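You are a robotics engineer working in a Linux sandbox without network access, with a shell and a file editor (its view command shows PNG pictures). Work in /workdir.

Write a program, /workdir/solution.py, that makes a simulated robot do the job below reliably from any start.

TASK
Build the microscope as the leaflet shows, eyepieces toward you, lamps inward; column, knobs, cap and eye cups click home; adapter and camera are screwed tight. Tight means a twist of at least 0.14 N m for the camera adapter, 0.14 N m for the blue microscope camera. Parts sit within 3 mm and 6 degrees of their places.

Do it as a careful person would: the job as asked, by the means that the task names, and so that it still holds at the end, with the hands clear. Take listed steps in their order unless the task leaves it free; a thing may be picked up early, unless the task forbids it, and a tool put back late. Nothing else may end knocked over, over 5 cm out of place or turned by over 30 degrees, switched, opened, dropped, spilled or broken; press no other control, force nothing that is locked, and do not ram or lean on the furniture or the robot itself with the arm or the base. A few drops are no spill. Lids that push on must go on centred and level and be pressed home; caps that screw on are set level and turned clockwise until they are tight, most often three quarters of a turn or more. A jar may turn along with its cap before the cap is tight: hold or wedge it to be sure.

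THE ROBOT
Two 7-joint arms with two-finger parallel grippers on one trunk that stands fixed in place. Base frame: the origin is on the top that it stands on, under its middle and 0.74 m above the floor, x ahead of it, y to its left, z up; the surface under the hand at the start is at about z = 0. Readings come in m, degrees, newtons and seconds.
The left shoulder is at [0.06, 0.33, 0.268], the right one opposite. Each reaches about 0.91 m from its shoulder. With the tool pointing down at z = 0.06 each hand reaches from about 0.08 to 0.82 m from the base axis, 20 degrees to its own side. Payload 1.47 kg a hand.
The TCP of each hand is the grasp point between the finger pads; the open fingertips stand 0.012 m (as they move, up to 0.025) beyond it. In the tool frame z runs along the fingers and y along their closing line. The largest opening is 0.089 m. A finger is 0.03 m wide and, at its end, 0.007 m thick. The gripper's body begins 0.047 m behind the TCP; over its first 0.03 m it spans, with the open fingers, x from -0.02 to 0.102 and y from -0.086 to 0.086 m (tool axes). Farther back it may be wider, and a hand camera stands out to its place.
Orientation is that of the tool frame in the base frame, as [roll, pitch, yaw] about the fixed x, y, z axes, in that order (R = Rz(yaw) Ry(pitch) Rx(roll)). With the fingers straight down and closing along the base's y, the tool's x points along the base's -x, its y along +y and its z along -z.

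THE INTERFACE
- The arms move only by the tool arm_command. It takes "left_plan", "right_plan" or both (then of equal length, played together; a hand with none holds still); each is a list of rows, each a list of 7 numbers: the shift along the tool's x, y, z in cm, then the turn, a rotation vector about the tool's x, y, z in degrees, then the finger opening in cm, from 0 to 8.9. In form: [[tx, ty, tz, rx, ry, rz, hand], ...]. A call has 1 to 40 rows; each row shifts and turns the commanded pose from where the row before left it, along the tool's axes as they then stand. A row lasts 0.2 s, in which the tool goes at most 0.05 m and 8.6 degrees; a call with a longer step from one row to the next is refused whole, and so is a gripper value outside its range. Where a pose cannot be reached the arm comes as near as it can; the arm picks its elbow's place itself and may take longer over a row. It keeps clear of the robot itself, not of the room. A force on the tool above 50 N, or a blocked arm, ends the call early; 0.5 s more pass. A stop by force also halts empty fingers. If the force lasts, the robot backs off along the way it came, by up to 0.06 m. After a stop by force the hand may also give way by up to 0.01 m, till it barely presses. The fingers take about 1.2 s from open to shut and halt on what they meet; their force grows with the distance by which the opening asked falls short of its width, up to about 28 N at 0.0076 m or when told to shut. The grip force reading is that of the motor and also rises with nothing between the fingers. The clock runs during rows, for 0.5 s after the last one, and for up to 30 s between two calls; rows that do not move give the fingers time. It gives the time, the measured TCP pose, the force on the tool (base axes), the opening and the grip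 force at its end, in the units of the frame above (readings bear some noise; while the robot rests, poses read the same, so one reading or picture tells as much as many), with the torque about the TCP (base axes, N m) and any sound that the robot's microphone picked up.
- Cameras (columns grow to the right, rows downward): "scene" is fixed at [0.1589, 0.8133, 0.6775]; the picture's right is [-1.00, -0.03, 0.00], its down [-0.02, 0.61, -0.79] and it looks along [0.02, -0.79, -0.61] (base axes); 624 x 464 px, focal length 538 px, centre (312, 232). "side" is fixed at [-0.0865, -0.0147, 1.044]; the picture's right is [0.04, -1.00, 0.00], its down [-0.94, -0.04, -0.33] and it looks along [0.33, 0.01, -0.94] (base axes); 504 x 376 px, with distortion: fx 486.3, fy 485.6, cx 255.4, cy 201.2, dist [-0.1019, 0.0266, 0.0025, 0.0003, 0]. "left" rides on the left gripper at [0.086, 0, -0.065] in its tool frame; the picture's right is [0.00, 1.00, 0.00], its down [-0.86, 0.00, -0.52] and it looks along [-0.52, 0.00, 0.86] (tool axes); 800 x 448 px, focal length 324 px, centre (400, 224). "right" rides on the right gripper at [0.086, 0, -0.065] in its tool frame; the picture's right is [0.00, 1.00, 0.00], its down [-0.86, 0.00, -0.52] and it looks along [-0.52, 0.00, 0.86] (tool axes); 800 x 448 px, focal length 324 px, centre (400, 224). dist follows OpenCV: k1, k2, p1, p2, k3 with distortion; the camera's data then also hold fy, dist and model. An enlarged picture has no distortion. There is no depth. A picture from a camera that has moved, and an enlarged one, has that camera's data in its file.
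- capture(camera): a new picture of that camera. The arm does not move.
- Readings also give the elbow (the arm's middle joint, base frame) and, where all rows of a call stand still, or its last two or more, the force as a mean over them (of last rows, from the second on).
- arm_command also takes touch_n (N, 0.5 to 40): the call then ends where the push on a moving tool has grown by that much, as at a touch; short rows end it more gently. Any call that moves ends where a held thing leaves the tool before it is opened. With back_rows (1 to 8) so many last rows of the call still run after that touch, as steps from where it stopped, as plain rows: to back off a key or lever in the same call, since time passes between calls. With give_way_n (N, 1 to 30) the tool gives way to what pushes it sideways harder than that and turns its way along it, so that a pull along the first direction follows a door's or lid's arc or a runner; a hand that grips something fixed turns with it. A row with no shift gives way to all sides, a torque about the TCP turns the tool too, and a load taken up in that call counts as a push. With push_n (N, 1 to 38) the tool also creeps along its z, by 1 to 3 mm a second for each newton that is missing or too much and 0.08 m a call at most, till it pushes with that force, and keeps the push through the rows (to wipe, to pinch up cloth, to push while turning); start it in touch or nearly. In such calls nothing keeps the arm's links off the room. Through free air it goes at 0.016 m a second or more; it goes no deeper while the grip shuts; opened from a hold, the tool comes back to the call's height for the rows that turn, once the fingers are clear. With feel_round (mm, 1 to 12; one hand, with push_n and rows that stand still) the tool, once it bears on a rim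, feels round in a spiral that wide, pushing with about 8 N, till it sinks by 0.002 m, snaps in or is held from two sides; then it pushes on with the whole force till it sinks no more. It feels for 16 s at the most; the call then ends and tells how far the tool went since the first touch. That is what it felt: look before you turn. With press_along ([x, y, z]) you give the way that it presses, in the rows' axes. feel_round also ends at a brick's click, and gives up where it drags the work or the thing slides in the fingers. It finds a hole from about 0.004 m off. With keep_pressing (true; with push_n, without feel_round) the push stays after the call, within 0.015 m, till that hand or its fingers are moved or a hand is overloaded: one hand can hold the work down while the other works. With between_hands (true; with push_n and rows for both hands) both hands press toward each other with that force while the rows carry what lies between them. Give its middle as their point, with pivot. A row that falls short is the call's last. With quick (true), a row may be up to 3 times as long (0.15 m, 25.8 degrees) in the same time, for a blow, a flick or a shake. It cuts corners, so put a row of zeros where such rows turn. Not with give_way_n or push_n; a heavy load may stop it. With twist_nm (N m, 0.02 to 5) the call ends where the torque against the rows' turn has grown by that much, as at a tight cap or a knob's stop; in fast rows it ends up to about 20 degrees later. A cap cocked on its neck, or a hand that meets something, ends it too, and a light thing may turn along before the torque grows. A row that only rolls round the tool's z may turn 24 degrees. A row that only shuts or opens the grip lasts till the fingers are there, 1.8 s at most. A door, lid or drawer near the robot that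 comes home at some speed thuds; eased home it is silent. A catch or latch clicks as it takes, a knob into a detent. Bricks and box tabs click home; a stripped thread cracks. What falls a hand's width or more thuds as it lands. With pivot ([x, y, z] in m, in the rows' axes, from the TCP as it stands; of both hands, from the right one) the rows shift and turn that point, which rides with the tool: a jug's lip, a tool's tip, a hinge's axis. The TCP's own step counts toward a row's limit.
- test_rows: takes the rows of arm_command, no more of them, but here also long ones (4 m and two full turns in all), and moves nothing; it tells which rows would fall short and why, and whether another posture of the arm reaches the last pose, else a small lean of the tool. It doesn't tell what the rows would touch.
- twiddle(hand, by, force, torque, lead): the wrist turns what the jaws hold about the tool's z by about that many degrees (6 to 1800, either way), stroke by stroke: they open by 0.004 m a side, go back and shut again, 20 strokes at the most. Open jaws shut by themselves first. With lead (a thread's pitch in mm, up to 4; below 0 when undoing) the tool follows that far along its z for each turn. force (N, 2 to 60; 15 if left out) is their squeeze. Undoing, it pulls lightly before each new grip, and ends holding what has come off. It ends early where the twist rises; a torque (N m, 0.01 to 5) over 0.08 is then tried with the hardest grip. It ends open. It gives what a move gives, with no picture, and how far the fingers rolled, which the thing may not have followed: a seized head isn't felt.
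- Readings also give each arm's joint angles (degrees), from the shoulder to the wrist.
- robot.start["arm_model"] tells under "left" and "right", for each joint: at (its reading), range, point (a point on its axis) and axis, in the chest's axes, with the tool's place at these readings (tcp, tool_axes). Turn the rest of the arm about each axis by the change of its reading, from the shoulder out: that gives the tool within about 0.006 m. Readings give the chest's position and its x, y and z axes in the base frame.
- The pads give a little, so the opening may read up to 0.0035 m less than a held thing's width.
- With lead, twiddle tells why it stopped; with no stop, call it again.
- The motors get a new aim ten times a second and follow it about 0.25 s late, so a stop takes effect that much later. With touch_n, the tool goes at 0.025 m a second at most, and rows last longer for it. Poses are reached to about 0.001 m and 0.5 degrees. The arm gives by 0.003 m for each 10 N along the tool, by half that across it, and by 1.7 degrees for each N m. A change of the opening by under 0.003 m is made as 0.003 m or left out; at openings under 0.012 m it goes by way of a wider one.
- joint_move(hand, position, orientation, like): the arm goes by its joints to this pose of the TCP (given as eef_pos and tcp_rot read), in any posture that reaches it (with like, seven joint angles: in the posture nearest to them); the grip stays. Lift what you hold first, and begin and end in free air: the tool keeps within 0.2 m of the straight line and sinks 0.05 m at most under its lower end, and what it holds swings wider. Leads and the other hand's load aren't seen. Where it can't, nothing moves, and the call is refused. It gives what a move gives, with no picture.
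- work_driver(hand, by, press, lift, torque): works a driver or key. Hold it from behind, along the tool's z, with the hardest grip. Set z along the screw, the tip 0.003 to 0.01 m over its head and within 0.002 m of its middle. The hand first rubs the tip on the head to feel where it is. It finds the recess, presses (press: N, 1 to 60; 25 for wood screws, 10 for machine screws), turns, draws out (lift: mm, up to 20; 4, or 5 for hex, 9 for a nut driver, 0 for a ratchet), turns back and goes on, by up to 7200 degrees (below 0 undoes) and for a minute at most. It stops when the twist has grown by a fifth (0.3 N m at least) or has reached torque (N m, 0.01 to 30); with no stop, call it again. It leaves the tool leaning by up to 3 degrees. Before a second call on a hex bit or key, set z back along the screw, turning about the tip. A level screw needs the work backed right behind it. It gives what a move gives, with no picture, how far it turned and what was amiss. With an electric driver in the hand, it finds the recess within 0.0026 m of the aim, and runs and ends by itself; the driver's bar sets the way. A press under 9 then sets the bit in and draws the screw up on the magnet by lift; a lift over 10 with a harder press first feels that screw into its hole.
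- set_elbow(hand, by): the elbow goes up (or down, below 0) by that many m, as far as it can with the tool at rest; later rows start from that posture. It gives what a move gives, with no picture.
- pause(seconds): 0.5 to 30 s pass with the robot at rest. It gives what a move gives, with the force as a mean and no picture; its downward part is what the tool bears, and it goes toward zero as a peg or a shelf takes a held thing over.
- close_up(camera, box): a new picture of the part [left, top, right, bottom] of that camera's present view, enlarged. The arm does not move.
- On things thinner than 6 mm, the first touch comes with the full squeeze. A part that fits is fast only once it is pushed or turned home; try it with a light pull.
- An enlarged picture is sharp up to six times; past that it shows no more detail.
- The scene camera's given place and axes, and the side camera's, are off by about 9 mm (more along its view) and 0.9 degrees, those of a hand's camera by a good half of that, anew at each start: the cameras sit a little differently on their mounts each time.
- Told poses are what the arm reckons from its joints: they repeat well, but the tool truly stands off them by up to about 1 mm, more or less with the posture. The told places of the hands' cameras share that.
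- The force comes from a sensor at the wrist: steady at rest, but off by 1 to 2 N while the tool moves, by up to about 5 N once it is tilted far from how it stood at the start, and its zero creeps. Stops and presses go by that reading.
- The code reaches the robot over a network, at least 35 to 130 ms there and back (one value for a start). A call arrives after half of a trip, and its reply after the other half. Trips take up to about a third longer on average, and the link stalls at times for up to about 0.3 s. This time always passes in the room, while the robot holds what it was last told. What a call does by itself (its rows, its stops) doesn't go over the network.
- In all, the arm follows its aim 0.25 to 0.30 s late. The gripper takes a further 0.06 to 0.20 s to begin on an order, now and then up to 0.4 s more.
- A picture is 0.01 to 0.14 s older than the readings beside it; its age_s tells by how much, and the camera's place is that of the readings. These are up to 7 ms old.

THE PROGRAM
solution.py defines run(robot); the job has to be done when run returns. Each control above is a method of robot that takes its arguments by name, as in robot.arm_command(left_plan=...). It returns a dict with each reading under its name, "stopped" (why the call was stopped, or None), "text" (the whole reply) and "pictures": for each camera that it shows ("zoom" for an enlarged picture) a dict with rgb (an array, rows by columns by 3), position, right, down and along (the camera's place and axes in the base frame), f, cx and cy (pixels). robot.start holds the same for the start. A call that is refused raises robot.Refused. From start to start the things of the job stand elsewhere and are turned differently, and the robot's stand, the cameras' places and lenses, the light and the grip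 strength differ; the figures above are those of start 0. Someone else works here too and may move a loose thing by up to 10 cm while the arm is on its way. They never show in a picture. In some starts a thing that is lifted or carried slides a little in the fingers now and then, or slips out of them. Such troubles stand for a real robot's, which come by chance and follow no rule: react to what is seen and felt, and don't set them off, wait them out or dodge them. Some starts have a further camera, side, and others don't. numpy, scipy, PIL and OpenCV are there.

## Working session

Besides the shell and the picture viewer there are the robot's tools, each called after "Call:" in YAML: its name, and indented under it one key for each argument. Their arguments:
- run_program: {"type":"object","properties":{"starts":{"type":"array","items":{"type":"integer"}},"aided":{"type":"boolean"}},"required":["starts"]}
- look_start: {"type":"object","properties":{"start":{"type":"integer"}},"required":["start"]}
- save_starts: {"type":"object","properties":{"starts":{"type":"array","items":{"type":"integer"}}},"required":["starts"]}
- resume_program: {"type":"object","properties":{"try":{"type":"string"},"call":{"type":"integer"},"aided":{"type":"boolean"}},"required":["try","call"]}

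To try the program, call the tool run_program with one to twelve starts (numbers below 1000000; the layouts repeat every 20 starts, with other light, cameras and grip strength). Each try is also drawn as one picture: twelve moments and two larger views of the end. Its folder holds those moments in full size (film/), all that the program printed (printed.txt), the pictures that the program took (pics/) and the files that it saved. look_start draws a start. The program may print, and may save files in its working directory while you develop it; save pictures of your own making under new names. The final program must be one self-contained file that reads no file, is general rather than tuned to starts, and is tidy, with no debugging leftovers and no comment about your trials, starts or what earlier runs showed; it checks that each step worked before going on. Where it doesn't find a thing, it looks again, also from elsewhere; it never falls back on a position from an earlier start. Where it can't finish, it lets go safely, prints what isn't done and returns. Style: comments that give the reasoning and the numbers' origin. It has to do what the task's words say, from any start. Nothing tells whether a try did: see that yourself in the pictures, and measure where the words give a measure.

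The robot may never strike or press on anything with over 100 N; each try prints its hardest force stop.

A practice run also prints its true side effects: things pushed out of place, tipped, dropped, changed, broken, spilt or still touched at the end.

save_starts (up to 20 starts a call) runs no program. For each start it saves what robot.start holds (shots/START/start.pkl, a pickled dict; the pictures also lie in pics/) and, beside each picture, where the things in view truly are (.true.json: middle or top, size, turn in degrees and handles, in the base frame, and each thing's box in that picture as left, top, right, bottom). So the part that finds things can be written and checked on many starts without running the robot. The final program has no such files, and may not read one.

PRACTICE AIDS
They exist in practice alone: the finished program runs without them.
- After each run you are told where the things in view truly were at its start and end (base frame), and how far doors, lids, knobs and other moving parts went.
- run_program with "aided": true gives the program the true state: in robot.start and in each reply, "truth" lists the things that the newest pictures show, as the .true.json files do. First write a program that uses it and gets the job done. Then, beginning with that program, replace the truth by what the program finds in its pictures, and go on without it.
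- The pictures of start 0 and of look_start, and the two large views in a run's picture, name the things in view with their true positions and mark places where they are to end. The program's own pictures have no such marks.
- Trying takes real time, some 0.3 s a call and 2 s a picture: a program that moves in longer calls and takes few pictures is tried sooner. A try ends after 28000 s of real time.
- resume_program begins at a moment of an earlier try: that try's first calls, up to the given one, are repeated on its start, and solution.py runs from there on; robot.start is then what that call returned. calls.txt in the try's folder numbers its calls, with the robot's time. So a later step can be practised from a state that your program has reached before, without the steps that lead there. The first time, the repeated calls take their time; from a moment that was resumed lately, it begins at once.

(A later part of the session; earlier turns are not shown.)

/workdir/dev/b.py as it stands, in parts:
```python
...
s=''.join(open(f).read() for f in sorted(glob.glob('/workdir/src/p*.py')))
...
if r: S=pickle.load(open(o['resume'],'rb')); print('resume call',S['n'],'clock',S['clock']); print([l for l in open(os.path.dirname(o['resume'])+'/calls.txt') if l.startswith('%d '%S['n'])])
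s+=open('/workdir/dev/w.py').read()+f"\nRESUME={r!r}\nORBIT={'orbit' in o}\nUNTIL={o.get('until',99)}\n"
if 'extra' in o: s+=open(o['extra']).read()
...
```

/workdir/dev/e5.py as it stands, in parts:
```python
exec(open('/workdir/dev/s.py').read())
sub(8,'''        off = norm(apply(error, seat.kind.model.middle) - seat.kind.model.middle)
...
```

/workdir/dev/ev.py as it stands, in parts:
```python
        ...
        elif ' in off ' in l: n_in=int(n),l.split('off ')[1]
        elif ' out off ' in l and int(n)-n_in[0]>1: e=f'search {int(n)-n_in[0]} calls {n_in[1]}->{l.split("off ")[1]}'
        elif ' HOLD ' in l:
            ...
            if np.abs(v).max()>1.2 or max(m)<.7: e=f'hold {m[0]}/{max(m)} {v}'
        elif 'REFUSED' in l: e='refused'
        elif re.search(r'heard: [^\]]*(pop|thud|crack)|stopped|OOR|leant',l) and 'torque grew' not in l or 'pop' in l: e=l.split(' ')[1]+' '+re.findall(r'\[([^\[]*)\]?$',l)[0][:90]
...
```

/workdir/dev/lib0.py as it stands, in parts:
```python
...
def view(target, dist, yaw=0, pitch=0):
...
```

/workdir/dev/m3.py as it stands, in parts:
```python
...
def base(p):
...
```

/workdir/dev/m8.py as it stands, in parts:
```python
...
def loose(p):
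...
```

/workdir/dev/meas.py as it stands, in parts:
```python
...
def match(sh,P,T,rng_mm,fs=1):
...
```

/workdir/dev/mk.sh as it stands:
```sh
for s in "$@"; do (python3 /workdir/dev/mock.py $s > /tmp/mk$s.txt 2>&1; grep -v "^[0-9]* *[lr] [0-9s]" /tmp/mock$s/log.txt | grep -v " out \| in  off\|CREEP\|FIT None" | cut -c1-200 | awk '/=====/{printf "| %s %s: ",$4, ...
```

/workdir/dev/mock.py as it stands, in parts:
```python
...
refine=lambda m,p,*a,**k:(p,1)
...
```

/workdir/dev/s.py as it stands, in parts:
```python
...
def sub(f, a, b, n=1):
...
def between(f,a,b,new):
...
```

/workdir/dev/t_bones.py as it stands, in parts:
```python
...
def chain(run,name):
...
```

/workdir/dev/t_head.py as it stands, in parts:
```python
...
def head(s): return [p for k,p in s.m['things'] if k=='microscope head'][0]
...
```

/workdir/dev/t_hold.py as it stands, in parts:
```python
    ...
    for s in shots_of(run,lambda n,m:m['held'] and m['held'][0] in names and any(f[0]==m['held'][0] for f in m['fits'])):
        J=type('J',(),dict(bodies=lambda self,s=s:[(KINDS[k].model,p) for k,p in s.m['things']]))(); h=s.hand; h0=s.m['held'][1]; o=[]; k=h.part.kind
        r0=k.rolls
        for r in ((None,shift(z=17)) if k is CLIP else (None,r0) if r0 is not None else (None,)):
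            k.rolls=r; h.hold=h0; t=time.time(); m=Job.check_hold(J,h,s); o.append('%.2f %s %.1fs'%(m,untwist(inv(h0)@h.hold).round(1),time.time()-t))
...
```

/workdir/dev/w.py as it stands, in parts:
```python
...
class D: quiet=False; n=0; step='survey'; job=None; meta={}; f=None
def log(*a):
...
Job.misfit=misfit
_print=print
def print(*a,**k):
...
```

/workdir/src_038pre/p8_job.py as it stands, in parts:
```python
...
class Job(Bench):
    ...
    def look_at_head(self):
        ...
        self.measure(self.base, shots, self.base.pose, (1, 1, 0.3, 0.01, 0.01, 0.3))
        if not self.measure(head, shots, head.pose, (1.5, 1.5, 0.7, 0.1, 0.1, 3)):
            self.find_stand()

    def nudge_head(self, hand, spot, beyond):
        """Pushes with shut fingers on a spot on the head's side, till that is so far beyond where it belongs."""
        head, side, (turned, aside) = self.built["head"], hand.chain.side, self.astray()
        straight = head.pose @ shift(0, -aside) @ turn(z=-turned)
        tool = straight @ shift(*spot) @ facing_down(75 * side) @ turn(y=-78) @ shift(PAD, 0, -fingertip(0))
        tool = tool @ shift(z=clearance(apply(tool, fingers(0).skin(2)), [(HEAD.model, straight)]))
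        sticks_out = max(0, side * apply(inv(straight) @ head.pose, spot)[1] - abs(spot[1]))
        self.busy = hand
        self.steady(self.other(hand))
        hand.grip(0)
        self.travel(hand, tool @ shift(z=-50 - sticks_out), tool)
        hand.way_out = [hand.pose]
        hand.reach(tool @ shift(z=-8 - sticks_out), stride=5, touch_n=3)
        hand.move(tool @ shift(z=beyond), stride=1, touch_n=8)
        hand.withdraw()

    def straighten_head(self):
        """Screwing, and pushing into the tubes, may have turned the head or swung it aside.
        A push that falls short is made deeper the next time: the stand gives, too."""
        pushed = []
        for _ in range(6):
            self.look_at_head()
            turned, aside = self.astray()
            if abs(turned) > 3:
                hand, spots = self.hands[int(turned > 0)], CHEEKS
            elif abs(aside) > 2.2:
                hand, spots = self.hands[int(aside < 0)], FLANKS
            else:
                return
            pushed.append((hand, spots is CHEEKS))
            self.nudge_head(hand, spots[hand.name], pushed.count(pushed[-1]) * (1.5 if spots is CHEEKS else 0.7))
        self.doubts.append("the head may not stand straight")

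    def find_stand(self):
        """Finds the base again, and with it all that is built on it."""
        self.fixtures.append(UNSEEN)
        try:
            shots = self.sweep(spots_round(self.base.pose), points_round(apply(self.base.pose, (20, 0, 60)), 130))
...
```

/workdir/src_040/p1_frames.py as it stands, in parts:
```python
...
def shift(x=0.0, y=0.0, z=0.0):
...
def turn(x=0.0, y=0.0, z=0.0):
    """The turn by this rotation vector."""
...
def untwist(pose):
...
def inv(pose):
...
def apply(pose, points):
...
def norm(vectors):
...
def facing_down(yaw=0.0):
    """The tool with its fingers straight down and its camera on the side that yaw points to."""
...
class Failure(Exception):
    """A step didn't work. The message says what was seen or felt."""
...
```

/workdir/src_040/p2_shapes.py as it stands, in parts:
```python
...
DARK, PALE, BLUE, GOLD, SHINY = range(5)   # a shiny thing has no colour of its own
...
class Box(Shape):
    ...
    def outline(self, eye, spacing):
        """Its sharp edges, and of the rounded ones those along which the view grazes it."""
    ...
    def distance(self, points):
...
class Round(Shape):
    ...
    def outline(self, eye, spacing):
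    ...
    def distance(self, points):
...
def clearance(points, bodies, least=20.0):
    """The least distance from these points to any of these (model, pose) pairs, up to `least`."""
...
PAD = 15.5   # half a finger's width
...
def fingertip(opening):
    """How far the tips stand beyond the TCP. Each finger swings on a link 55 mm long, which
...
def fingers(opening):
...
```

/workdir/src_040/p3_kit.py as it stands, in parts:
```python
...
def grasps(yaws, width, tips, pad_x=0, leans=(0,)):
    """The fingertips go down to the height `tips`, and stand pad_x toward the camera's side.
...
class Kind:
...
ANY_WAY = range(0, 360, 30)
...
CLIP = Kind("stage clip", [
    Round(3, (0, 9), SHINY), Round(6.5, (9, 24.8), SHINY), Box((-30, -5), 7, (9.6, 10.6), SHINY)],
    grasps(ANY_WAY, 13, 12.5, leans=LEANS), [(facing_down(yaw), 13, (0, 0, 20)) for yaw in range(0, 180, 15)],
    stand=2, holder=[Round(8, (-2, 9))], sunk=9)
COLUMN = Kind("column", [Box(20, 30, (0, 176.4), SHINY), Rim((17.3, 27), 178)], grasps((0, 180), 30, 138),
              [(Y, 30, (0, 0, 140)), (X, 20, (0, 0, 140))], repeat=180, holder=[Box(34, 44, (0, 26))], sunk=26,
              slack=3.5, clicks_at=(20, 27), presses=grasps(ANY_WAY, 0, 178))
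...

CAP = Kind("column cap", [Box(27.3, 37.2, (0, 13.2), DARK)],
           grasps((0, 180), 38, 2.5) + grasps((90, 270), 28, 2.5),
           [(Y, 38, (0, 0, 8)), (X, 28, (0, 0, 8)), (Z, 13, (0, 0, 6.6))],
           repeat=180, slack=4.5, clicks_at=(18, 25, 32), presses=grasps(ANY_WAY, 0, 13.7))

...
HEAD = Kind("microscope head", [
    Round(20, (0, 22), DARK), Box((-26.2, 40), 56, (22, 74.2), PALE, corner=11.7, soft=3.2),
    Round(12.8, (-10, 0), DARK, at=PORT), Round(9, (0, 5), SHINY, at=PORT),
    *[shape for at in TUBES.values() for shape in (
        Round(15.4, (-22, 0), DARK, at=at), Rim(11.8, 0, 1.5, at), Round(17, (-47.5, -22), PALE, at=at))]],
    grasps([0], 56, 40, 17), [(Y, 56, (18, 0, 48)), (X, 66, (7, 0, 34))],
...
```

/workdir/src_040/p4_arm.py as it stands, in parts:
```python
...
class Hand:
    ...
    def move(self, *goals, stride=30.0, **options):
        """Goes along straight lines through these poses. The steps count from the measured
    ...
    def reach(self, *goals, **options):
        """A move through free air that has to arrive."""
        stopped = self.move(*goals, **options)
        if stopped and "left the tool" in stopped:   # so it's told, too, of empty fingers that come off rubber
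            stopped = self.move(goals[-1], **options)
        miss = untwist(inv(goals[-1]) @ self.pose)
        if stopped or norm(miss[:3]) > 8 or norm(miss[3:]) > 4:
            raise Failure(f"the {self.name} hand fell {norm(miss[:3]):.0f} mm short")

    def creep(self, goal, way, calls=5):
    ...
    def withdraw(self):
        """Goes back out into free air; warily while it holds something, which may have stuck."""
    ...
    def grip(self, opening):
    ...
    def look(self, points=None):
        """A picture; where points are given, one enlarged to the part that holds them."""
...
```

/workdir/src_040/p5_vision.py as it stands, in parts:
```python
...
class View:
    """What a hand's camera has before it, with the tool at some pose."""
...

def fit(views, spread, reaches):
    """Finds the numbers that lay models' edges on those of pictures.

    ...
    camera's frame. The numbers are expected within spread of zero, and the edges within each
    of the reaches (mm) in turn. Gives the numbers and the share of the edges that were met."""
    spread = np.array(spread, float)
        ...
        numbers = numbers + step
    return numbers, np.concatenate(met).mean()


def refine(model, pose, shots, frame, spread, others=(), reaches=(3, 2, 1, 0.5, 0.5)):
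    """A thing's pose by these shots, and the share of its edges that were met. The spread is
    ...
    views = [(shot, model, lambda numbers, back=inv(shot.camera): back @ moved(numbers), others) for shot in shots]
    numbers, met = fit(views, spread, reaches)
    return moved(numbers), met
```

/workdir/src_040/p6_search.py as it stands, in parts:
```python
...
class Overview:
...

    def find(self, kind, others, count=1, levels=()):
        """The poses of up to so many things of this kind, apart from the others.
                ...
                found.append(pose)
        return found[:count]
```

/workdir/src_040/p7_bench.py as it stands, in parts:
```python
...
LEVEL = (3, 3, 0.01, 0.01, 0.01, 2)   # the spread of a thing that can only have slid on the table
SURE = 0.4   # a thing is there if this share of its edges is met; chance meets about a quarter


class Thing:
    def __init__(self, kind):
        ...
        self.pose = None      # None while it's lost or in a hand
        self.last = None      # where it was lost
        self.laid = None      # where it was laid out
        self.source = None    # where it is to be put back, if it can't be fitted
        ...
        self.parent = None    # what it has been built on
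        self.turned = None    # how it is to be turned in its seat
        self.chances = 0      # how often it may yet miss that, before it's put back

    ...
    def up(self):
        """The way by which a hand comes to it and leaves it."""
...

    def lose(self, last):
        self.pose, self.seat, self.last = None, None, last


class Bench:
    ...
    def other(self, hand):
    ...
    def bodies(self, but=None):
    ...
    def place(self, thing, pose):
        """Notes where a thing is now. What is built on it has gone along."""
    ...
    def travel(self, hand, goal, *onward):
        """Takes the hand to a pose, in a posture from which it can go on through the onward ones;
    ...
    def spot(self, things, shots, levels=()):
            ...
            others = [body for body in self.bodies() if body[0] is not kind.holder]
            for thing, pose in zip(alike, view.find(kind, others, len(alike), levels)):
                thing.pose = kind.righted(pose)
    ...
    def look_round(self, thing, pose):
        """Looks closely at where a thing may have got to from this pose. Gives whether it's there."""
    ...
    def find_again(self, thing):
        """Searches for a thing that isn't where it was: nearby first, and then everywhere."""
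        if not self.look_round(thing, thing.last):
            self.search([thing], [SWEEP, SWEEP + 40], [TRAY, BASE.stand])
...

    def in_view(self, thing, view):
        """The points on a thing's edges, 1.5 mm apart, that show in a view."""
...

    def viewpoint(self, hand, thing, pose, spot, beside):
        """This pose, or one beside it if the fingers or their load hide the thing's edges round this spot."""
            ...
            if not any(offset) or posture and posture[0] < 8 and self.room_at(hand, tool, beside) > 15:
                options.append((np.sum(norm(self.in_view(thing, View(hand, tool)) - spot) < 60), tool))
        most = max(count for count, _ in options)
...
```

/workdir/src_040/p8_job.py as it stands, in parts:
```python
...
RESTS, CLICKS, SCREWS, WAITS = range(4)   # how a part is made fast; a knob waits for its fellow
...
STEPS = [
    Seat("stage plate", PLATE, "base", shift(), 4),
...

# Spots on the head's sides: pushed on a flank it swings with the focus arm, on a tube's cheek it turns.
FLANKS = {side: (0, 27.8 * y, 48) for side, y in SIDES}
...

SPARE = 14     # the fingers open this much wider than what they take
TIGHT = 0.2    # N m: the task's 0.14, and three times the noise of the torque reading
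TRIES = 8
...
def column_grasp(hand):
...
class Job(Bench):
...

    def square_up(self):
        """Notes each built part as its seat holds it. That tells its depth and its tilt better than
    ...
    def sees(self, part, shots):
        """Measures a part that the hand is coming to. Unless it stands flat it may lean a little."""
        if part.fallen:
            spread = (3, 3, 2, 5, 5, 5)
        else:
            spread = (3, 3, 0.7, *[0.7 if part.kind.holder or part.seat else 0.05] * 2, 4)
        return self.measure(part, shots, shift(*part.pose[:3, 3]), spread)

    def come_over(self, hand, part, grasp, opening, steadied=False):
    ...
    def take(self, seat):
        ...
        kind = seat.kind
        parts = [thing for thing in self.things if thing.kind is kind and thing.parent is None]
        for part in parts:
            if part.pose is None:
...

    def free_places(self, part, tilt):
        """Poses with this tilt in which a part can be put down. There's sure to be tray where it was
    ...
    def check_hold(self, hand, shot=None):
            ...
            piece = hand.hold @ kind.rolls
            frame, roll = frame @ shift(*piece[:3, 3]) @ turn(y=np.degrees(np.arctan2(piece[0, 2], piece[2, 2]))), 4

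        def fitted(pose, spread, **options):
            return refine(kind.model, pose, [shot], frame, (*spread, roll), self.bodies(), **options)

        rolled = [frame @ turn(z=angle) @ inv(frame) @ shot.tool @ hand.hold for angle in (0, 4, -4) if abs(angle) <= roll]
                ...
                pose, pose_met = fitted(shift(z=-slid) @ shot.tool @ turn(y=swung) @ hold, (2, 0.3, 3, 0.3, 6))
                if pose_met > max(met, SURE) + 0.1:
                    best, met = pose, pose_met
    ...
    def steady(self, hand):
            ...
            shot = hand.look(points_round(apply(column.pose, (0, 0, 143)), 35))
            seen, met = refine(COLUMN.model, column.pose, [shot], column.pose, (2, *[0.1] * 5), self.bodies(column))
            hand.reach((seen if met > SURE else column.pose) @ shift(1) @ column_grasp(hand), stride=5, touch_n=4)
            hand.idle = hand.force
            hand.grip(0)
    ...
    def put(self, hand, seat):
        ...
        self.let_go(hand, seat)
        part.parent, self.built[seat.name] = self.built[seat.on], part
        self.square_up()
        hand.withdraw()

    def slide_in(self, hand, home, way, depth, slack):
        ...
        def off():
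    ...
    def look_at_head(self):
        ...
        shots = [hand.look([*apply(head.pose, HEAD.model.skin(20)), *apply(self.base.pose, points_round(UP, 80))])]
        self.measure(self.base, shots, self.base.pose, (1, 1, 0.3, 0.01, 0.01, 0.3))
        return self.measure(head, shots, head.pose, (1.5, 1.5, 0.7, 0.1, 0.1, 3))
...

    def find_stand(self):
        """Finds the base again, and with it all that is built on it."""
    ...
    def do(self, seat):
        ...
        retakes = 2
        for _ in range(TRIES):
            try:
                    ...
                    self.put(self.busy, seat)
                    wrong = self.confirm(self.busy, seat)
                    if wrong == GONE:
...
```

```bash
cd /workdir; cat dev/s.py; cat > /tmp/e1.py <<'EOF'
exec(open('/workdir/dev/s.py').read())
sub(3,'''CAP = Kind("column cap", [Box(27.3, 37.2, (0, 13.2), DARK)],''','''CAP = Kind("column cap", [Box(28.2, 38, (0, 8.5), DARK), Box(28, 38.2, (8, 14), DARK, corner=2.3, soft=2.3)],''')
sub(3,'presses=grasps(ANY_WAY, 0, 13.7))','presses=grasps(ANY_WAY, 0, 14))')
sub(4,'''        stopped = self.move(*goals, **options)
        if stopped and "left the tool" in stopped:   # so it's told, too, of empty fingers that come off rubber
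            stopped = self.move(goals[-1], **options)
        miss = untwist(inv(goals[-1]) @ self.pose)
        if stopped or norm(miss[:3]) > 8 or norm(miss[3:]) > 4:
            raise Failure(f"the {self.name} hand fell {norm(miss[:3]):.0f} mm short")
''','''        for path in (goals, goals[-1:]):   # one that begins under load falls short by what the arm gave
            stopped = self.move(*path, **options)
            miss = untwist(inv(goals[-1]) @ self.pose)
            if not stopped and norm(miss[:3]) < 8 and norm(miss[3:]) < 4:
                return
            if stopped and "left the tool" not in stopped:   # that is told, too, of empty fingers that come off rubber
                break
        raise Failure(f"the {self.name} hand fell {norm(miss[:3]):.0f} mm short")
''')
sub(5,'def fit(views, spread, reaches):','def fit(views, spread, reaches, expected=0):')
sub(5,'''of the reaches (mm) in turn. Gives the numbers and the share of the edges that were met."""''','''of the reaches (mm) in turn. Gives the numbers and the share of the edge points that were met.
    Where many fewer show than were expected, the rest count as missed: hiding them is no fit."""''')
sub(5,'''    return numbers, np.concatenate(met).mean()''','''    met = np.concatenate(met)
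    return numbers, met.sum() / max(len(met), 0.85 * expected)''')
sub(5,'reaches=(3, 2, 1, 0.5, 0.5)):','reaches=(3, 2, 1, 0.5, 0.5), expected=0):')
sub(5,'numbers, met = fit(views, spread, reaches)','numbers, met = fit(views, spread, reaches, expected)')
between(7,'    def in_view(self, thing, view):','    def viewpoint(','''    def in_view(self, thing, pose, view):
        """The points on a thing's edges, 1.5 mm apart, that show in a view if it's in this pose."""
        return apply(pose, view.outline(thing.kind.model, inv(view.camera) @ pose, self.bodies(thing))[0])

    def best_fit(self, thing, start, shots, frame, spread):
        """A thing's pose near this one, and the share of its edges that are met there."""
        expected = sum(len(self.in_view(thing, start, shot)) for shot in shots)

        def fitted(pose):
            return refine(thing.kind.model, pose, shots, pose @ inv(start) @ frame, spread, self.bodies(thing),
                          expected=max(expected, GLIMPSE))

        # One fit draws it in from some 3 mm or 3 degrees off. Clips and head turn freely in their seats.
        guesses = [shift(*offset) @ start for offset in ((5, 0), (-5, 0), (0, 5), (0, -5))]
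        if thing.kind in (CLIP, HEAD):
            guesses += [start @ turn(z=angle * sense) for angle in range(5, 40, 5) for sense in (1, -1)]
        best, met = fitted(start)
        for guess in [*guesses, None]:   # the best of them is taken further in the end
            if met < 0.85:
                pose, pose_met = fitted(best if guess is None else guess)
                if pose_met > met + 0.05:
                    best, met = pose, pose_met
        return best, met

    def measure(self, thing, shots, frame, spread, least=LIKELY):
        """Measures a thing anew, near where it was. Gives False if it should show there and doesn't."""
        if sum(len(self.in_view(thing, thing.pose, shot)) for shot in shots) < GLIMPSE:
            return True
        pose, met = self.best_fit(thing, thing.pose, shots, frame, spread)
        if met > least:
            self.place(thing, pose)
        return met > least

''')
sub(7,'self.in_view(thing, View(hand, tool))','self.in_view(thing, thing.pose, View(hand, tool))')
sub(7,'''SURE = 0.4   # a thing is there if this share of its edges is met; chance meets about a quarter
''','''# Shares of a thing's edges that are met in a close-up. Chance meets about a quarter where the thing's
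# place is known; among the many places and poses of a search it may meet over half.
LIKELY, CERTAIN = 0.4, 0.62
GLIMPSE = 25   # fewer edge points than these tell nothing
''')
sub(7,'''        self.last = None      # where it was lost
''','''        self.missed = []      # the poses in which it was lost, or looked for in vain
''')
sub(7,'''        self.turned = None    # how it is to be turned in its seat
''','''        self.turned = turn()  # how it is to be turned in its seat
''')
sub(7,'''    def lose(self, last):
        self.pose, self.seat, self.last = None, None, last
''','''    def lose(self, last):
        self.pose, self.seat = None, None
        self.missed.append(last)
''')
sub(7,'view.find(kind, others, len(alike), levels))','view.find(kind, others, len(alike), levels, alike[0].missed))')
sub(7,'if not self.look_round(thing, thing.last):','if not self.look_round(thing, thing.missed[-1]):')
between(6,'    def find(self, kind','        return found[:count]','''    def find(self, kind, others, count=1, levels=(), missed=()):
        """The poses of up to so many things of this kind, apart from the others. True matches score
        0.5 or more, and chance ones mostly under 0.4; less is made of one that a close look has missed."""
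        skin, found = kind.model.skin(5), []

        def trust(pose):
            return 0.6 if any(kind.model.distance(apply(inv(other) @ pose, skin)).max() < 4 for other in missed) else 1

        matches = [(met * trust(pose), toned, pose) for met, toned, pose in self.matches(kind, others, count, levels)]
        for met, toned, pose in sorted(matches, key=lambda match: -match[0] * min(match[1], 0.8)):
            apart = clearance(apply(pose, skin), [(kind.model, other) for other in found]) > -2
            if apart and met * min(toned / 0.6, 1) > 0.42:
                found.append(pose)
''')
between(8,"# Spots on the head's sides","SPARE = 14",'')
sub(8,'''        if part.fallen:
            spread = (3, 3, 2, 5, 5, 5)
        else:
            spread = (3, 3, 0.7, *[0.7 if part.kind.holder or part.seat else 0.05] * 2, 4)
        return self.measure(part, shots, shift(*part.pose[:3, 3]), spread)
''','''        frame, tilt = shift(*part.pose[:3, 3]), 0.7 if part.kind.holder or part.seat else 0.05
        if part.fallen:
            return self.measure(part, shots, frame, (3, 3, 2, 5, 5, 5), CERTAIN)
        return self.measure(part, shots, frame, (3, 3, 0.7, tilt, tilt, 4))
''')
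sub(8,'''        def fitted(pose, spread, **options):
            return refine(kind.model, pose, [shot], frame, (*spread, roll), self.bodies(), **options)
''','''        expected = len(self.in_view(hand.part, shot.tool @ hand.hold, shot))

        def fitted(pose, spread, **options):
            return refine(kind.model, pose, [shot], frame, (*spread, roll), self.bodies(), expected=expected, **options)
''')
sub(8,'''np.degrees(np.arctan2(piece[0, 2], piece[2, 2]))), 4

''','''np.degrees(np.arctan2(piece[0, 2], piece[2, 2]))), 4
''')
sub(8,'max(met, SURE) + 0.1','max(met, LIKELY) + 0.1')
sub(8,'''            seen, met = refine(COLUMN.model, column.pose, [shot], column.pose, (2, *[0.1] * 5), self.bodies(column))
            hand.reach((seen if met > SURE else column.pose) @ shift(1) @ column_grasp(hand), stride=5, touch_n=4)
''','''            seen, met = self.best_fit(column, column.pose, [shot], column.pose, (2, *[0.1] * 5))
            ahead = apply(inv(column.pose), seen[:3, 3])[0] * (met > LIKELY)   # from its side only that shows
            hand.reach(column.pose @ shift(ahead + 1) @ column_grasp(hand), stride=5, touch_n=4)
''')
sub(8,'''        parts = [thing for thing in self.things if thing.kind is kind and thing.parent is None]
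        for part in parts:''','''        parts = self.loose(kind)
        for part in parts:''')
sub(8,'''    def square_up(self):''','''    def loose(self, kind):
        return [thing for thing in self.things if thing.kind is kind and thing.parent is None]

    def note_built(self, part, seat):
        part.parent, self.built[seat.name] = self.built[seat.on], part
        self.square_up()

    def square_up(self):''')
sub(8,'''        part.parent, self.built[seat.name] = self.built[seat.on], part
        self.square_up()
        hand.withdraw()
''','''        self.note_built(part, seat)
        hand.withdraw()
''')
sub(8,'''    def free_places(self, part, tilt):''','''    def fell_in(self, seat):
        """Looks whether a part that has just been lost over its seat has dropped home.
        One that has stopped in the seat's mouth is noted there, to be taken again."""
        hand, kind, home = self.busy, seat.kind, self.seated(seat)
        mouth = home @ shift(*(kind.way * seat.depth))
        for part in self.loose(kind):
            if part.pose is None and max(norm((pose - mouth)[:2, 3]) for pose in (part.missed[-1], hand.pose)) < 90:
                hand.grip(min(grasp.width for grasp in kind.grasps) + SPARE)
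                shots = [hand.look([*apply(home, kind.model.skin(10)), *apply(mouth, kind.model.skin(10))])]
                starts = [home @ part.turned @ shift(*(kind.way * out)) for out in (0, kind.slack, seat.depth)]
                pose, met = max((self.best_fit(part, start, shots, start, (1, 1, 1, 1, 1, 3)) for start in starts),
                                key=lambda found: found[1])
                if met > CERTAIN:
                    part.pose, part.seat = pose, seat
                    if seat.finish != SCREWS and norm((pose - home)[:3, 3]) < kind.slack + 2:
                        self.note_built(part, seat)
        return seat.name in self.built

    def free_places(self, part, tilt):''')
between(8,'        self.measure(self.base, shots, self.base.pose, (1, 1, 0.3, 0.01, 0.01, 0.3))','    def find_stand(self):','''        if not self.measure(head, shots, head.pose, (1.5, 1.5, 0.7, 0.1, 0.1, 3)):
            return False
        pose = head.pose
        self.measure(self.base, shots, self.base.pose, (1, 1, 0.3, 0.01, 0.01, 0.3))
        self.place(head, pose)
        return True

    def nudge_head(self, hand, beyond):
        """Pushes with both fingertips on the flat of the head's flank, till that is so far beyond where it
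        belongs. This turns the head square to them, and swings the focus arm over."""
        head, side, (turned, aside) = self.built["head"], hand.chain.side, self.astray()
        straight, opening = head.pose @ shift(0, -aside) @ turn(z=-turned), 29
        tool = (straight @ shift(7, 28 * side, 40) @ facing_down(90 * side) @ turn(y=-78)
                @ shift(PAD, 0, -fingertip(opening)))
        tool = tool @ shift(z=clearance(apply(tool, fingers(opening).skin(2)), [(HEAD.model, straight)]))
        sticks_out = max(0, side * aside) + abs(turned) / 2
        self.busy = hand
        self.steady(self.other(hand))
        hand.grip(opening)
        self.travel(hand, tool @ shift(z=-50 - sticks_out), tool)
        hand.way_out = [hand.pose]
        hand.reach(tool @ shift(z=-8 - sticks_out), stride=5, touch_n=3)
        hand.move(tool @ shift(z=beyond), stride=1, touch_n=7)
        hand.withdraw()

    def straighten_head(self, seat):
        """Screwing, and pushing into the tubes, may have turned the head or swung it aside. The arm's play
        takes up the first 2 mm of a push to turn it, and a push that falls short is made deeper the next time."""
        pushed = []
        for _ in range(6):
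            if seat is STEPS[-1]:   # in the end it has to stand so with the hands off
                self.other(self.busy).withdraw()
            self.secure(seat)
            self.find_stand()
            turned, aside = self.astray()
            if abs(turned) > 3:
                hand, beyond = self.hands[int(turned < 0)], 2.5
            elif abs(aside) > 2.5:
                hand, beyond = self.hands[int(aside < 0)], 1
            else:
                return
            self.nudge_head(hand, beyond + pushed.count((hand, beyond)))
            pushed.append((hand, beyond))
        self.doubts.append("the head may not stand straight")

''')
between(8,'        for _ in range(TRIES):','                    wrong = self.confirm(','''        for tried in range(TRIES):
            try:
                if tried in (3, 6):   # what keeps going wrong may come from a stand that has slid
                    self.find_stand()
                if seat.name not in self.built:
                    if not (self.busy.part or self.fell_in(seat)):
                        self.take(seat)
                    if self.busy.part:
                        self.put(self.busy, seat)
''')
EOF
python3 /tmp/e1.py; grep -n "SURE\|\.last\b" src/*.py dev/mock.py; cat dev/mock.py
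```

```text
import glob
def F(k): return glob.glob(f'/workdir/src/p{k}_*.py')[0] if isinstance(k,int) else k
def sub(f, a, b, n=1):
    f=F(f); s=open(f).read(); assert s.count(a)==n,(f,a,s.count(a)); open(f,'w').write(s.replace(a,b))
def between(f,a,b,new):
    f=F(f); s=open(f).read(); i=s.index(a); j=s.index(b,i) if b else len(s); open(f,'w').write(s[:i]+new+s[j:])
"""kinematic mock: runs the job's motion logic with perfect vision"""
import sys,os,pickle
os.makedirs('/tmp/mock'+sys.argv[1],exist_ok=True); os.chdir('/tmp/mock'+sys.argv[1])
exec(open('/workdir/solution.py').read())
st=int(sys.argv[1]); start=pickle.load(open(f'/workdir/shots/{st}/start.pkl','rb'))
import json
class R:
    class Refused(Exception): pass
    def __init__(s):
        s.start=start; s.r={k:v for k,v in start.items() if k!='pictures'}; s.T={}
    def H(s,n): return [h for h in D.job.hands if h.name==n][0]
    def set(s,n,T,q):
        s.r[n+'_eef_pos']=(T[:3,3]/1000).tolist(); s.r[n+'_tcp_rot']=Rotation.from_matrix(T[:3,:3]).as_euler('xyz',degrees=True).tolist(); s.r[n+'_joint angles']=q.tolist()
    def out(s,dt,**k): s.r['clock']+=dt; return {**s.r,'stopped':None,'text':'','heard':None,**k}
    def joint_move(s,hand,position,orientation,like):
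        T=shift(*(1000*np.array(position))); T[:3,:3]=Rotation.from_euler('xyz',orientation,degrees=True).as_matrix(); s.set(hand,T,np.array(like)); return s.out(3.5)
    def arm_command(s,**a):
        k={}; n=0
        for h in D.job.hands:
            rows=a.get(h.name+'_plan')
            if not rows: continue
            T=h.pose; q=h.joints; n=len(rows); seat=[x for x in STEPS if x.name==D.step]
            for r in rows:
                assert norm(r[:3])<=5 and (norm(r[3:6])<=8.6 or (norm(r[:5])==0 and abs(r[5])<=24)),r
                T2=T@twist(np.r_[np.array(r[:3])*10,r[3:6]])
                if h.part and seat and a.get('touch_n'):
                    Hm=D.job.home(seat[0]); p=(inv(Hm)@T2@h.hold)[:3,3]
                    if norm(p)<10 and p@seat[0].kind.way<seat[0].kind.drops-.3: k['stopped']='touch'; k['heard']='snap' if seat[0].finish==CLICKS and D.job.unclicked()==0 else None; break
                T=T2; q2=h.chain.solve(T,q)
                if q2 is None: log('MOCK unreachable',q); 
                else: q=q2
            if a.get('twist_nm'): s.tw=getattr(s,'tw',0)+1; k['stopped']='twist' if s.tw%2==0 else None
            s.set(h.name,T,q); w=rows[-1][6]*10
            if w in(0,33) and getattr(s,'gw',0): w=s.gw
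            s.r[h.name+'_gripper_width']=w/1000
        return s.out(1+.2*n,**k)
rob=R()
class FS:
    n=0
    def __init__(s,h): s.tool=h.pose
Hand.look=lambda h,points=None: FS(h)
Bench.measure=lambda *a,**k: True
Job.check_hold=lambda *a: 1
refine=lambda m,p,*a,**k:(p,1)
_st=Job.steady
def sty(self,h):
    g=getattr(rob,'gw',0); rob.gw=20; _st(self,h); rob.gw=g
Job.steady=sty
Job.screw=lambda *a: 0
_c2=Job.choose
def ch(self,*a):
    r=_c2(self,*a); rob.gw=r[2].width; return r
Job.choose=ch
_pk=Job.press_knobs
def pk(self): rob.gw=0; self.link.sounds+=['snap']*2; _pk(self)
Job.press_knobs=pk
Hand.bear=lambda *a:0
def survey(J):
    J.sweep(SWEEP); J.base.pose=shift(260,90,24); J.fixtures.append((LEAFLET,shift(460)))
    global fine_mount
    fine_mount=lambda *a:(MOUNT,1,1)
    for h in J.hands[::-1]: J.calibrate(h,[])
    J.fixtures=[b for b in J.fixtures if b is not UNSEEN]
    P={0:[(403.7,314,0),(391,-178,0),(381,-56,0),(199,269,0),(370,402,0),(338,-263,0),(272,239,0),(348,223,7),(315,-82,0),(209,-272,0),(266,-288,0)],
       1:[(403.7,314,0),(391,-178,0),(381,-49,0),(211,249,0),(370,402,0),(362,-266,71),(283,239,15),(364,222,-2),(313,-47,0),(217,-287,0),(297,-283,0)],
       2:[(403.7,314,0),(391,-178,0),(387,-62,0),(221,289,0),(370,402,0),(334,-291,-2),(268,243,-3),(351,241,14),(316,-74,0),(198,-292,0),(269,-292,0)],
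       3:[(403.7,314,0),(391,-178,0),(391,-73,0),(204,264,0),(370,402,0),(337,-274,17),(309,235,167),(376,232,169),(314,-83,0),(199,-293,0),(261,-280,0)],
       8:[(403.7,314,0),(391,-178,0),(388,-77,0),(211,249,0),(370,402,0),(389,-281,-3),(297,225,5),(374,245,22),(320,-74,0),(201,-278,0),(291,-287,0)]}[st]
    P=P[:9]+[(272,-148,90),(272,-214,90),(198,-148,0),(198,-214,0)]+P[9:]+[(190,-78,90),(256,-61,-90),(215,335,0),(215,390,0)]
    for t,p in zip(J.things[1:],P): t.pose=shift(p[0],p[1],t.kind.stand)@turn(z=p[2])
    for t in J.things: t.laid=t.pose
    if st==2: J.things[4].laid=shift(199,250,4)
    J.fixtures+=[(t.kind.holder,t.pose) for t in J.things if t.kind.holder]
Job.survey=survey
run(rob); print(rob.r['clock'],D.n)
```

```bash
cd /workdir; python3 - <<'EOF'
exec(open('/workdir/dev/s.py').read())
sub('dev/mock.py','Job.check_hold=lambda *a: 1\n','''Job.check_hold=lambda *a: 1
Bench.best_fit=lambda s,t,p,*a:(p,1)
_as=Job.astray; SEQ=[(-7,1),(5,0),(0,0)]*9
def fs(self): self.AS=SEQ.pop(0)
Job.find_stand=fs; Job.astray=lambda self:getattr(self,'AS',(0,0))
''')
sub('dev/w.py','''_print=print''','''_fi=Job.fell_in
def fell_in(self,seat):
    D.mets=[]; r=_fi(self,seat)
    if D.mets: log('FELL',r,np.round(D.mets,2).tolist())
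    return r
Job.fell_in=fell_in
_print=print''')
sub('dev/ev.py','int(n)-n_in[0]>1','int(n)-n_in[0]>8')
sub('dev/ev.py',"        elif 'REFUSED' in l","        elif ' HEAD ' in l or ' FELL ' in l: e=l.split(' ',1)[1][:100]\n        elif 'REFUSED' in l")
sub('dev/t_hold.py',"J=type('J',(),dict(bodies=lambda self,s=s:","J=type('J',(),dict(in_view=Bench.in_view,bodies=lambda self,but=None,s=s:")
sub('dev/t_hold.py',"((None,shift(z=17)) if k is CLIP else (None,r0) if r0 is not None else (None,))","(r0,)")
EOF
python3 dev/b.py; (bash dev/mk.sh 0 > /tmp/o1.txt 2>&1 &) ; python3 dev/t_hold.py "column cap" 040_start1 040_start10 040_start27; sleep 45; cat /tmp/o1.txt
```

```text
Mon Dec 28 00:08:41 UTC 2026
0401 307 column cap | 0.81 [ 0.3 -0.1 -0.1 -0.3 -0.  -0. ] 0.8s
0401 313 column cap | 0.87 [  0.   -1.5   0.2 -18.8  -0.   -0. ] 0.1s
04010 282 column cap | 1.00 [-0.1  1.8 -1.8  1.7  0.  -0. ] 0.1s
04010 291 column cap | 1.00 [ -0.6  -2.2   1.2 -11.3   0.2  -0.1] 0.1s
04010 325 column cap | 0.95 [-0.  -0.3  5.9 -0.6  0.  -0.1] 0.1s
04010 326 column cap | 0.97 [-0.  -0.2  0.1 -0.3  0.  -0. ] 0.0s
04010 327 column cap | 0.97 [-0.  -0.2  0.1 -0.3  0.  -0. ] 0.1s
04010 328 column cap | 0.97 [-0.  -0.2  0.1 -0.3  0.  -0. ] 0.0s
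04010 336 column cap | 1.00 [ 0.   0.1  9.5 -0.5  0.  -0. ] 0.3s
04010 345 column cap | 0.89 [ 0.1 -0.3  2.6 -0.7 -0.   0.1] 0.1s
04010 377 column cap | 0.93 [ 0.1 -0.3  3.9 -0.7 -0.  -0. ] 0.1s
04010 378 column cap | 0.93 [ 0.  -0.2  0.2 -0.3  0.   0. ] 0.1s
04010 379 column cap | 0.94 [-0.  -0.2  0.2 -0.3  0.  -0. ] 0.1s
04010 380 column cap | 0.93 [ 0.  -0.2  0.2 -0.3 -0.   0. ] 0.1s
04010 386 column cap | 0.75 [ 0.   0.6 -0.   0.1 -0.   0. ] 0.8s
04010 395 column cap | 0.91 [ 0.1  0.  -0.2  0.6  0.   0.1] 0.1s
04010 428 column cap | 0.89 [-0.   0.1 -0.1  0.4  0.   0.1] 0.1s
04010 429 column cap | 0.82 [-0.1  0.  -0.1  0.4  0.   0.1] 0.9s
04010 430 column cap | 0.78 [-0.1 -0.  -0.1  0.4  0.   0.1] 0.9s
04010 431 column cap | 0.79 [-0.1 -0.1 -0.1  0.4  0.   0.1] 0.9s
04010 448 column cap | 0.97 [-0.  -0.3 -0.  -0.4  0.   0. ] 0.1s
04010 457 column cap | 0.97 [ 0.1 -0.1 -0.1 -0.2  0.   0. ] 0.0s
04027 379 column cap | 0.92 [-0.1 -3.  -2.1 -1.6  0.2  0.1] 0.1s
04027 388 column cap | 0.90 [ 0.3 -0.2 -0.2  0.  -0.  -0. ] 0.0s
```

```bash
cd /workdir; sleep 20; cat /tmp/o1.txt; cat /tmp/mk0.txt | tail -30; pgrep -fa mock.py
```

```text
(no output)
```

```bash
cd /workdir; sleep 30; cat /tmp/o1.txt; tail -5 /tmp/mock0/log.txt | cut -c1-200; grep "=====" /tmp/mock0/log.txt
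```

```text
505    r 16 {'touch_n': 7} t1239 p [273.2  38.9 151.7] y-79 F [0. 0. 0.] M [0.0, 0.0, 0.0] w29.0   S[0 0 0] 
506    r 4  t1240 p [279.7 -15.5 163.5] y-79 F [0. 0. 0.] M [0.0, 0.0, 0.0] w29.0   S[0 0 0] 
507    l 1  t1242 p [374.  107.6 173. ] y90 F [0. 0. 0.] M [0.0, 0.0, 0.0] w40.0    
508    l 4  t1243 p [373.  160.7 187.3] y90 F [0. 0. 0.] M [0.0, 0.0, 0.0] w40.0    
509    r 1  t1245 p [279.7 -15.5 163.5] y-79 F [0. 0. 0.] M [0.0, 0.0, 0.0] w40.0    
23 ===== 0 stage plate real 5
42 ===== 1 right clip real 10
61 ===== 2 left clip real 18
79 ===== 3 column real 21
98 ===== 4 spacer real 22
118 ===== 5 focus arm real 24
138 ===== 6 left knob real 26
158 ===== 7 right knob real 27
191 ===== 8 column cap real 28
213 ===== 9 left lamp real 30
233 ===== 10 right lamp real 32
254 ===== 11 objective real 38
278 ===== 12 head real 40
318 ===== 13 camera adapter real 43
346 ===== 14 camera real 47
390 ===== 15 left eyepiece real 54
418 ===== 16 right eyepiece real 68
444 ===== 17 left eye cup real 77
472 ===== 18 right eye cup real 91
```

```bash
cd /workdir; sleep 15; cat /tmp/o1.txt | cut -c1-400; python3 dev/b.py; rm -rf src_041; cp -r src src_041
```

```text
done ['snap', 'snap', 'snap', 'snap', 'snap', 'snap'] []
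1278.6999999999994 522
| stage plate: left L22/22 y-150>-150 4.0s | right clip: left L24/24 y30>-5 6.5s | left clip: left L24/24 y-0>35 1.4s | column real: left L0/0 y0>0 0.2s | spacer real: left L29/29 y-90>-90 0.4s | focus arm: left L0/0 y180>180 0.2s | left knob: left L0/1 y-90>90 0.2s | right knob: left L0/1 y90>-90 0.1s | column cap: left L0/0 y97>90 0.1s | left lamp: right L0/0 y90>90 0.2s | right lamp: right L0/0
522 PRINT 1278.6999999999994 522

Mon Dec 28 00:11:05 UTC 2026
```

Call:
run_program:
  starts: [2,27,13,15]

```text
start 2: the program ran to its end; ended at 1766 s after 901 calls; force stops 0; side effects: none; picture: runs/041_start2/film.png
truly, at the start (base frame, m): stage plate middle [0.205, 0.25, 0.009], turned -90.0 degrees; stage clip middle [0.203, 0.335, 0.019], turned -90.0 degrees; stage clip middle [0.203, 0.39, 0.019], turned -90.0 degrees; spot lamp middle [0.272, -0.158, 0.045], turned -90.0 degrees; spot lamp middle [0.272, -0.224, 0.045], turned -90.0 degrees; height spacer middle [0.268, 0.243, 0.025], turned -93.0 degrees; focus arm middle [0.34, 0.314, 0.026], turned -90.0 degrees; objective lens middle [0.387, -0.062, 0.03], turned -93.0 degrees; microscope head middle [0.379, -0.178, 0.056], turned -90.0 degrees; eyepiece middle [0.198, -0.148, 0.03], turned -90.0 degrees; eyepiece middle [0.198, -0.214, 0.03], turned -90.0 degrees; microscope column middle [0.37, 0.402, 0.093], turned -90.0 degrees; focus knob middle [0.19, -0.075, 0.021], turned 0.0 degrees; focus knob middle [0.256, -0.065, 0.021], turned 0.0 degrees; column cap middle [0.351, 0.241, 0.011], turned -76.0 degrees; rubber eye cup middle [0.198, -0.292, 0.013], turned -90.0 degrees
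truly, at the end (base frame, m): stage plate middle [0.263, 0.09, 0.029], turned -90.0 degrees; stage clip middle [0.292, 0.117, 0.038], turned -55.0 degrees; stage clip middle [0.291, 0.063, 0.038], turned -126.0 degrees; spot lamp middle [0.257, 0.149, 0.065], turned -90.0 degrees; spot lamp middle [0.257, 0.033, 0.065], turned 90.0 degrees; height spacer middle [0.376, 0.09, 0.071], turned -90.0 degrees; focus arm middle [0.313, 0.09, 0.113], turned -90.0 degrees; objective lens middle [0.263, 0.09, 0.119], turned -97.0 degrees; microscope head middle [0.252, 0.091, 0.173], turned -91.0 degrees; eyepiece middle [0.21, 0.122, 0.217], turned -146.0 degrees; eyepiece middle [0.209, 0.06, 0.217], turned -116.0 degrees; microscope column middle [0.376, 0.09, 0.113], turned -90.0 degrees; focus knob middle [0.346, 0.059, 0.114], turned 180.0 degrees; focus knob middle [0.346, 0.121, 0.114], turned 180.0 degrees; column cap middle [0.376, 0.09, 0.201], turned -91.0 degrees; rubber eye cup middle [0.194, 0.061, 0.239], turned -91.0 degrees
The focus arm: it slipped in the fingers.
The objective: it slipped in the fingers.
done ['snap', 'snap', 'snap', 'snap', 'snap', 'snap'] []

start 27: the program ran to its end; ended at 2087 s after 990 calls; force stops 0; side effects: none; picture: runs/041_start27/film.png
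truly, at the start (base frame, m): stage plate middle [0.212, 0.252, 0.009], turned -92.0 degrees; stage clip middle [0.203, 0.335, 0.019], turned -90.0 degrees; stage clip middle [0.203, 0.39, 0.019], turned -90.0 degrees; spot lamp middle [0.272, -0.158, 0.045], turned -90.0 degrees; spot lamp middle [0.272, -0.224, 0.045], turned -90.0 degrees; height spacer middle [0.29, 0.225, 0.025], turned -99.0 degrees; focus arm middle [0.34, 0.314, 0.026], turned -90.0 degrees; objective lens middle [0.39, -0.058, 0.03], turned -90.0 degrees; microscope head middle [0.379, -0.178, 0.056], turned -90.0 degrees; eyepiece middle [0.198, -0.148, 0.03], turned -90.0 degrees; eyepiece middle [0.198, -0.214, 0.03], turned -90.0 degrees; microscope column middle [0.37, 0.402, 0.093], turned -90.0 degrees; focus knob middle [0.19, -0.075, 0.021], turned 0.0 degrees; focus knob middle [0.256, -0.065, 0.021], turned 0.0 degrees; column cap middle [0.402, 0.233, 0.011], turned -92.0 degrees; rubber eye cup middle [0.2, -0.281, 0.013], turned -98.0 degrees
truly, at the end (base frame, m): stage plate middle [0.263, 0.09, 0.029], turned -91.0 degrees; stage clip middle [0.292, 0.118, 0.038], turned -54.0 degrees; stage clip middle [0.292, 0.063, 0.038], turned -124.0 degrees; spot lamp middle [0.257, 0.147, 0.065], turned -90.0 degrees; spot lamp middle [0.257, 0.033, 0.065], turned 90.0 degrees; height spacer middle [0.376, 0.09, 0.071], turned 91.0 degrees; focus arm middle [0.313, 0.089, 0.113], turned -89.0 degrees; objective lens middle [0.263, 0.089, 0.119], turned -151.0 degrees; microscope head middle [0.252, 0.089, 0.173], turned -92.0 degrees; eyepiece middle [0.211, 0.121, 0.217], turned -145.0 degrees; eyepiece middle [0.209, 0.059, 0.217], turned -117.0 degrees; microscope column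 middle [0.376, 0.09, 0.113], turned -89.0 degrees; focus knob middle [0.347, 0.059, 0.114], turned -179.0 degrees; focus knob middle [0.346, 0.121, 0.114], turned -179.0 degrees; column cap middle [0.376, 0.09, 0.201], turned -88.0 degrees; rubber eye cup middle [0.386, -0.258, 0.013], turned -158.0 degrees
The right eye cup: the right arm was stopped on its way (stopped (right hand): the arm was blocked; the commanded pose is now the measured one).
The right eye cup: the right arm was stopped on its way (stopped (right hand): the arm was blocked; the commanded pose is now the measured one).
The right eye cup: it slipped in the fingers.
The right eye cup: it isn't where it was seen.
The right eye cup: it isn't where it was seen.
The right eye cup: no free way for the right hand.
The right eye cup: no free way for the right hand.
The right eye cup: no free way for the right hand.
FAILED right eye cup Failure("the right eye cup couldn't be fitted in 8 tries")

start 13: the program ran to its end; ended at 1514 s after 756 calls; force stops 0; side effects: none; picture: runs/041_start13/film.png
truly, at the start (base frame, m): stage plate middle [0.206, 0.258, 0.009], turned -96.0 degrees; stage clip middle [0.203, 0.335, 0.019], turned -90.0 degrees; stage clip middle [0.203, 0.39, 0.019], turned -90.0 degrees; spot lamp middle [0.272, -0.158, 0.045], turned -90.0 degrees; spot lamp middle [0.272, -0.224, 0.045], turned -90.0 degrees; height spacer middle [0.295, 0.232, 0.025], turned -90.0 degrees; focus arm middle [0.34, 0.314, 0.026], turned -90.0 degrees; objective lens middle [0.381, -0.069, 0.03], turned -94.0 degrees; microscope head middle [0.379, -0.178, 0.056], turned -90.0 degrees; eyepiece middle [0.198, -0.148, 0.03], turned -90.0 degrees; eyepiece middle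 [0.198, -0.214, 0.03], turned -90.0 degrees; microscope column middle [0.37, 0.402, 0.093], turned -90.0 degrees; focus knob middle [0.19, -0.075, 0.021], turned 0.0 degrees; focus knob middle [0.256, -0.065, 0.021], turned 0.0 degrees; column cap middle [0.36, 0.239, 0.011], turned -73.0 degrees; rubber eye cup middle [0.204, -0.282, 0.013], turned -86.0 degrees
truly, at the end (base frame, m): stage plate middle [0.262, 0.09, 0.029], turned -156.0 degrees; stage clip middle [0.291, 0.117, 0.038], turned -55.0 degrees; stage clip middle [0.291, 0.063, 0.038], turned -126.0 degrees; spot lamp middle [0.257, 0.148, 0.065], turned -90.0 degrees; spot lamp middle [0.256, 0.033, 0.065], turned 90.0 degrees; height spacer middle [0.376, 0.09, 0.071], turned -90.0 degrees; focus arm middle [0.312, 0.09, 0.113], turned -90.0 degrees; objective lens middle [0.263, 0.09, 0.119], turned -66.0 degrees; microscope head middle [0.251, 0.091, 0.173], turned -92.0 degrees; eyepiece middle [0.21, 0.123, 0.217], turned -148.0 degrees; eyepiece middle [0.208, 0.061, 0.217], turned -117.0 degrees; microscope column middle [0.375, 0.09, 0.113], turned -90.0 degrees; focus knob middle [0.345, 0.059, 0.114], turned 180.0 degrees; focus knob middle [0.346, 0.121, 0.114], turned 180.0 degrees; column cap middle [0.375, 0.09, 0.201], turned -90.0 degrees; rubber eye cup middle [0.193, 0.062, 0.239], turned -88.0 degrees
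The right eye cup: the right arm was stopped on its way (stopped (right hand): the arm was blocked; the commanded pose is now the measured one).
done ['snap', 'snap', 'snap', 'snap', 'snap', 'snap'] []

start 15: the program ran to its end; ended at 1847 s after 923 calls; force stops 0; side effects: none; picture: runs/041_start15/film.png
truly, at the start (base frame, m): stage plate middle [0.196, 0.267, 0.009], turned -95.0 degrees; stage clip middle [0.203, 0.335, 0.019], turned -90.0 degrees; stage clip middle [0.203, 0.39, 0.019], turned -90.0 degrees; spot lamp middle [0.272, -0.158, 0.045], turned -90.0 degrees; spot lamp middle [0.272, -0.224, 0.045], turned -90.0 degrees; height spacer middle [0.305, 0.219, 0.025], turned -91.0 degrees; focus arm middle [0.34, 0.314, 0.026], turned -90.0 degrees; objective lens middle [0.39, -0.058, 0.03], turned -90.0 degrees; microscope head middle [0.379, -0.178, 0.056], turned -90.0 degrees; eyepiece middle [0.198, -0.148, 0.03], turned -90.0 degrees; eyepiece middle [0.198, -0.214, 0.03], turned -90.0 degrees; microscope column middle [0.37, 0.402, 0.093], turned -90.0 degrees; focus knob middle [0.19, -0.075, 0.021], turned 0.0 degrees; focus knob middle [0.256, -0.065, 0.021], turned 0.0 degrees; column cap middle [0.377, 0.227, 0.011], turned -83.0 degrees; rubber eye cup middle [0.211, -0.285, 0.013], turned -86.0 degrees
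truly, at the end (base frame, m): stage plate middle [0.263, 0.09, 0.029], turned -95.0 degrees; stage clip middle [0.292, 0.118, 0.038], turned -54.0 degrees; stage clip middle [0.291, 0.063, 0.038], turned -126.0 degrees; spot lamp middle [0.257, 0.148, 0.065], turned -90.0 degrees; spot lamp middle [0.257, 0.033, 0.065], turned 90.0 degrees; height spacer middle [0.376, 0.09, 0.071], turned -90.0 degrees; focus arm middle [0.313, 0.091, 0.113], turned -90.0 degrees; objective lens middle [0.263, 0.091, 0.119], turned -150.0 degrees; microscope head middle [0.251, 0.091, 0.173], turned -90.0 degrees; eyepiece middle [0.209, 0.122, 0.217], turned -154.0 degrees; eyepiece middle [0.209, 0.06, 0.217], turned -116.0 degrees; microscope column middle [0.376, 0.09, 0.113], turned -90.0 degrees; focus knob middle [0.346, 0.059, 0.114], turned 180.0 degrees; focus knob middle [0.346, 0.122, 0.114], turned -180.0 degrees; column cap middle [0.376, 0.09, 0.201], turned -89.0 degrees; rubber eye cup middle [0.194, 0.06, 0.239], turned -90.0 degrees
The left clip: it is turned by 7 degrees.
done ['snap', 'snap', 'snap', 'snap', 'pop', 'snap', 'snap', 'snap', 'pop', 'snap'] []
```

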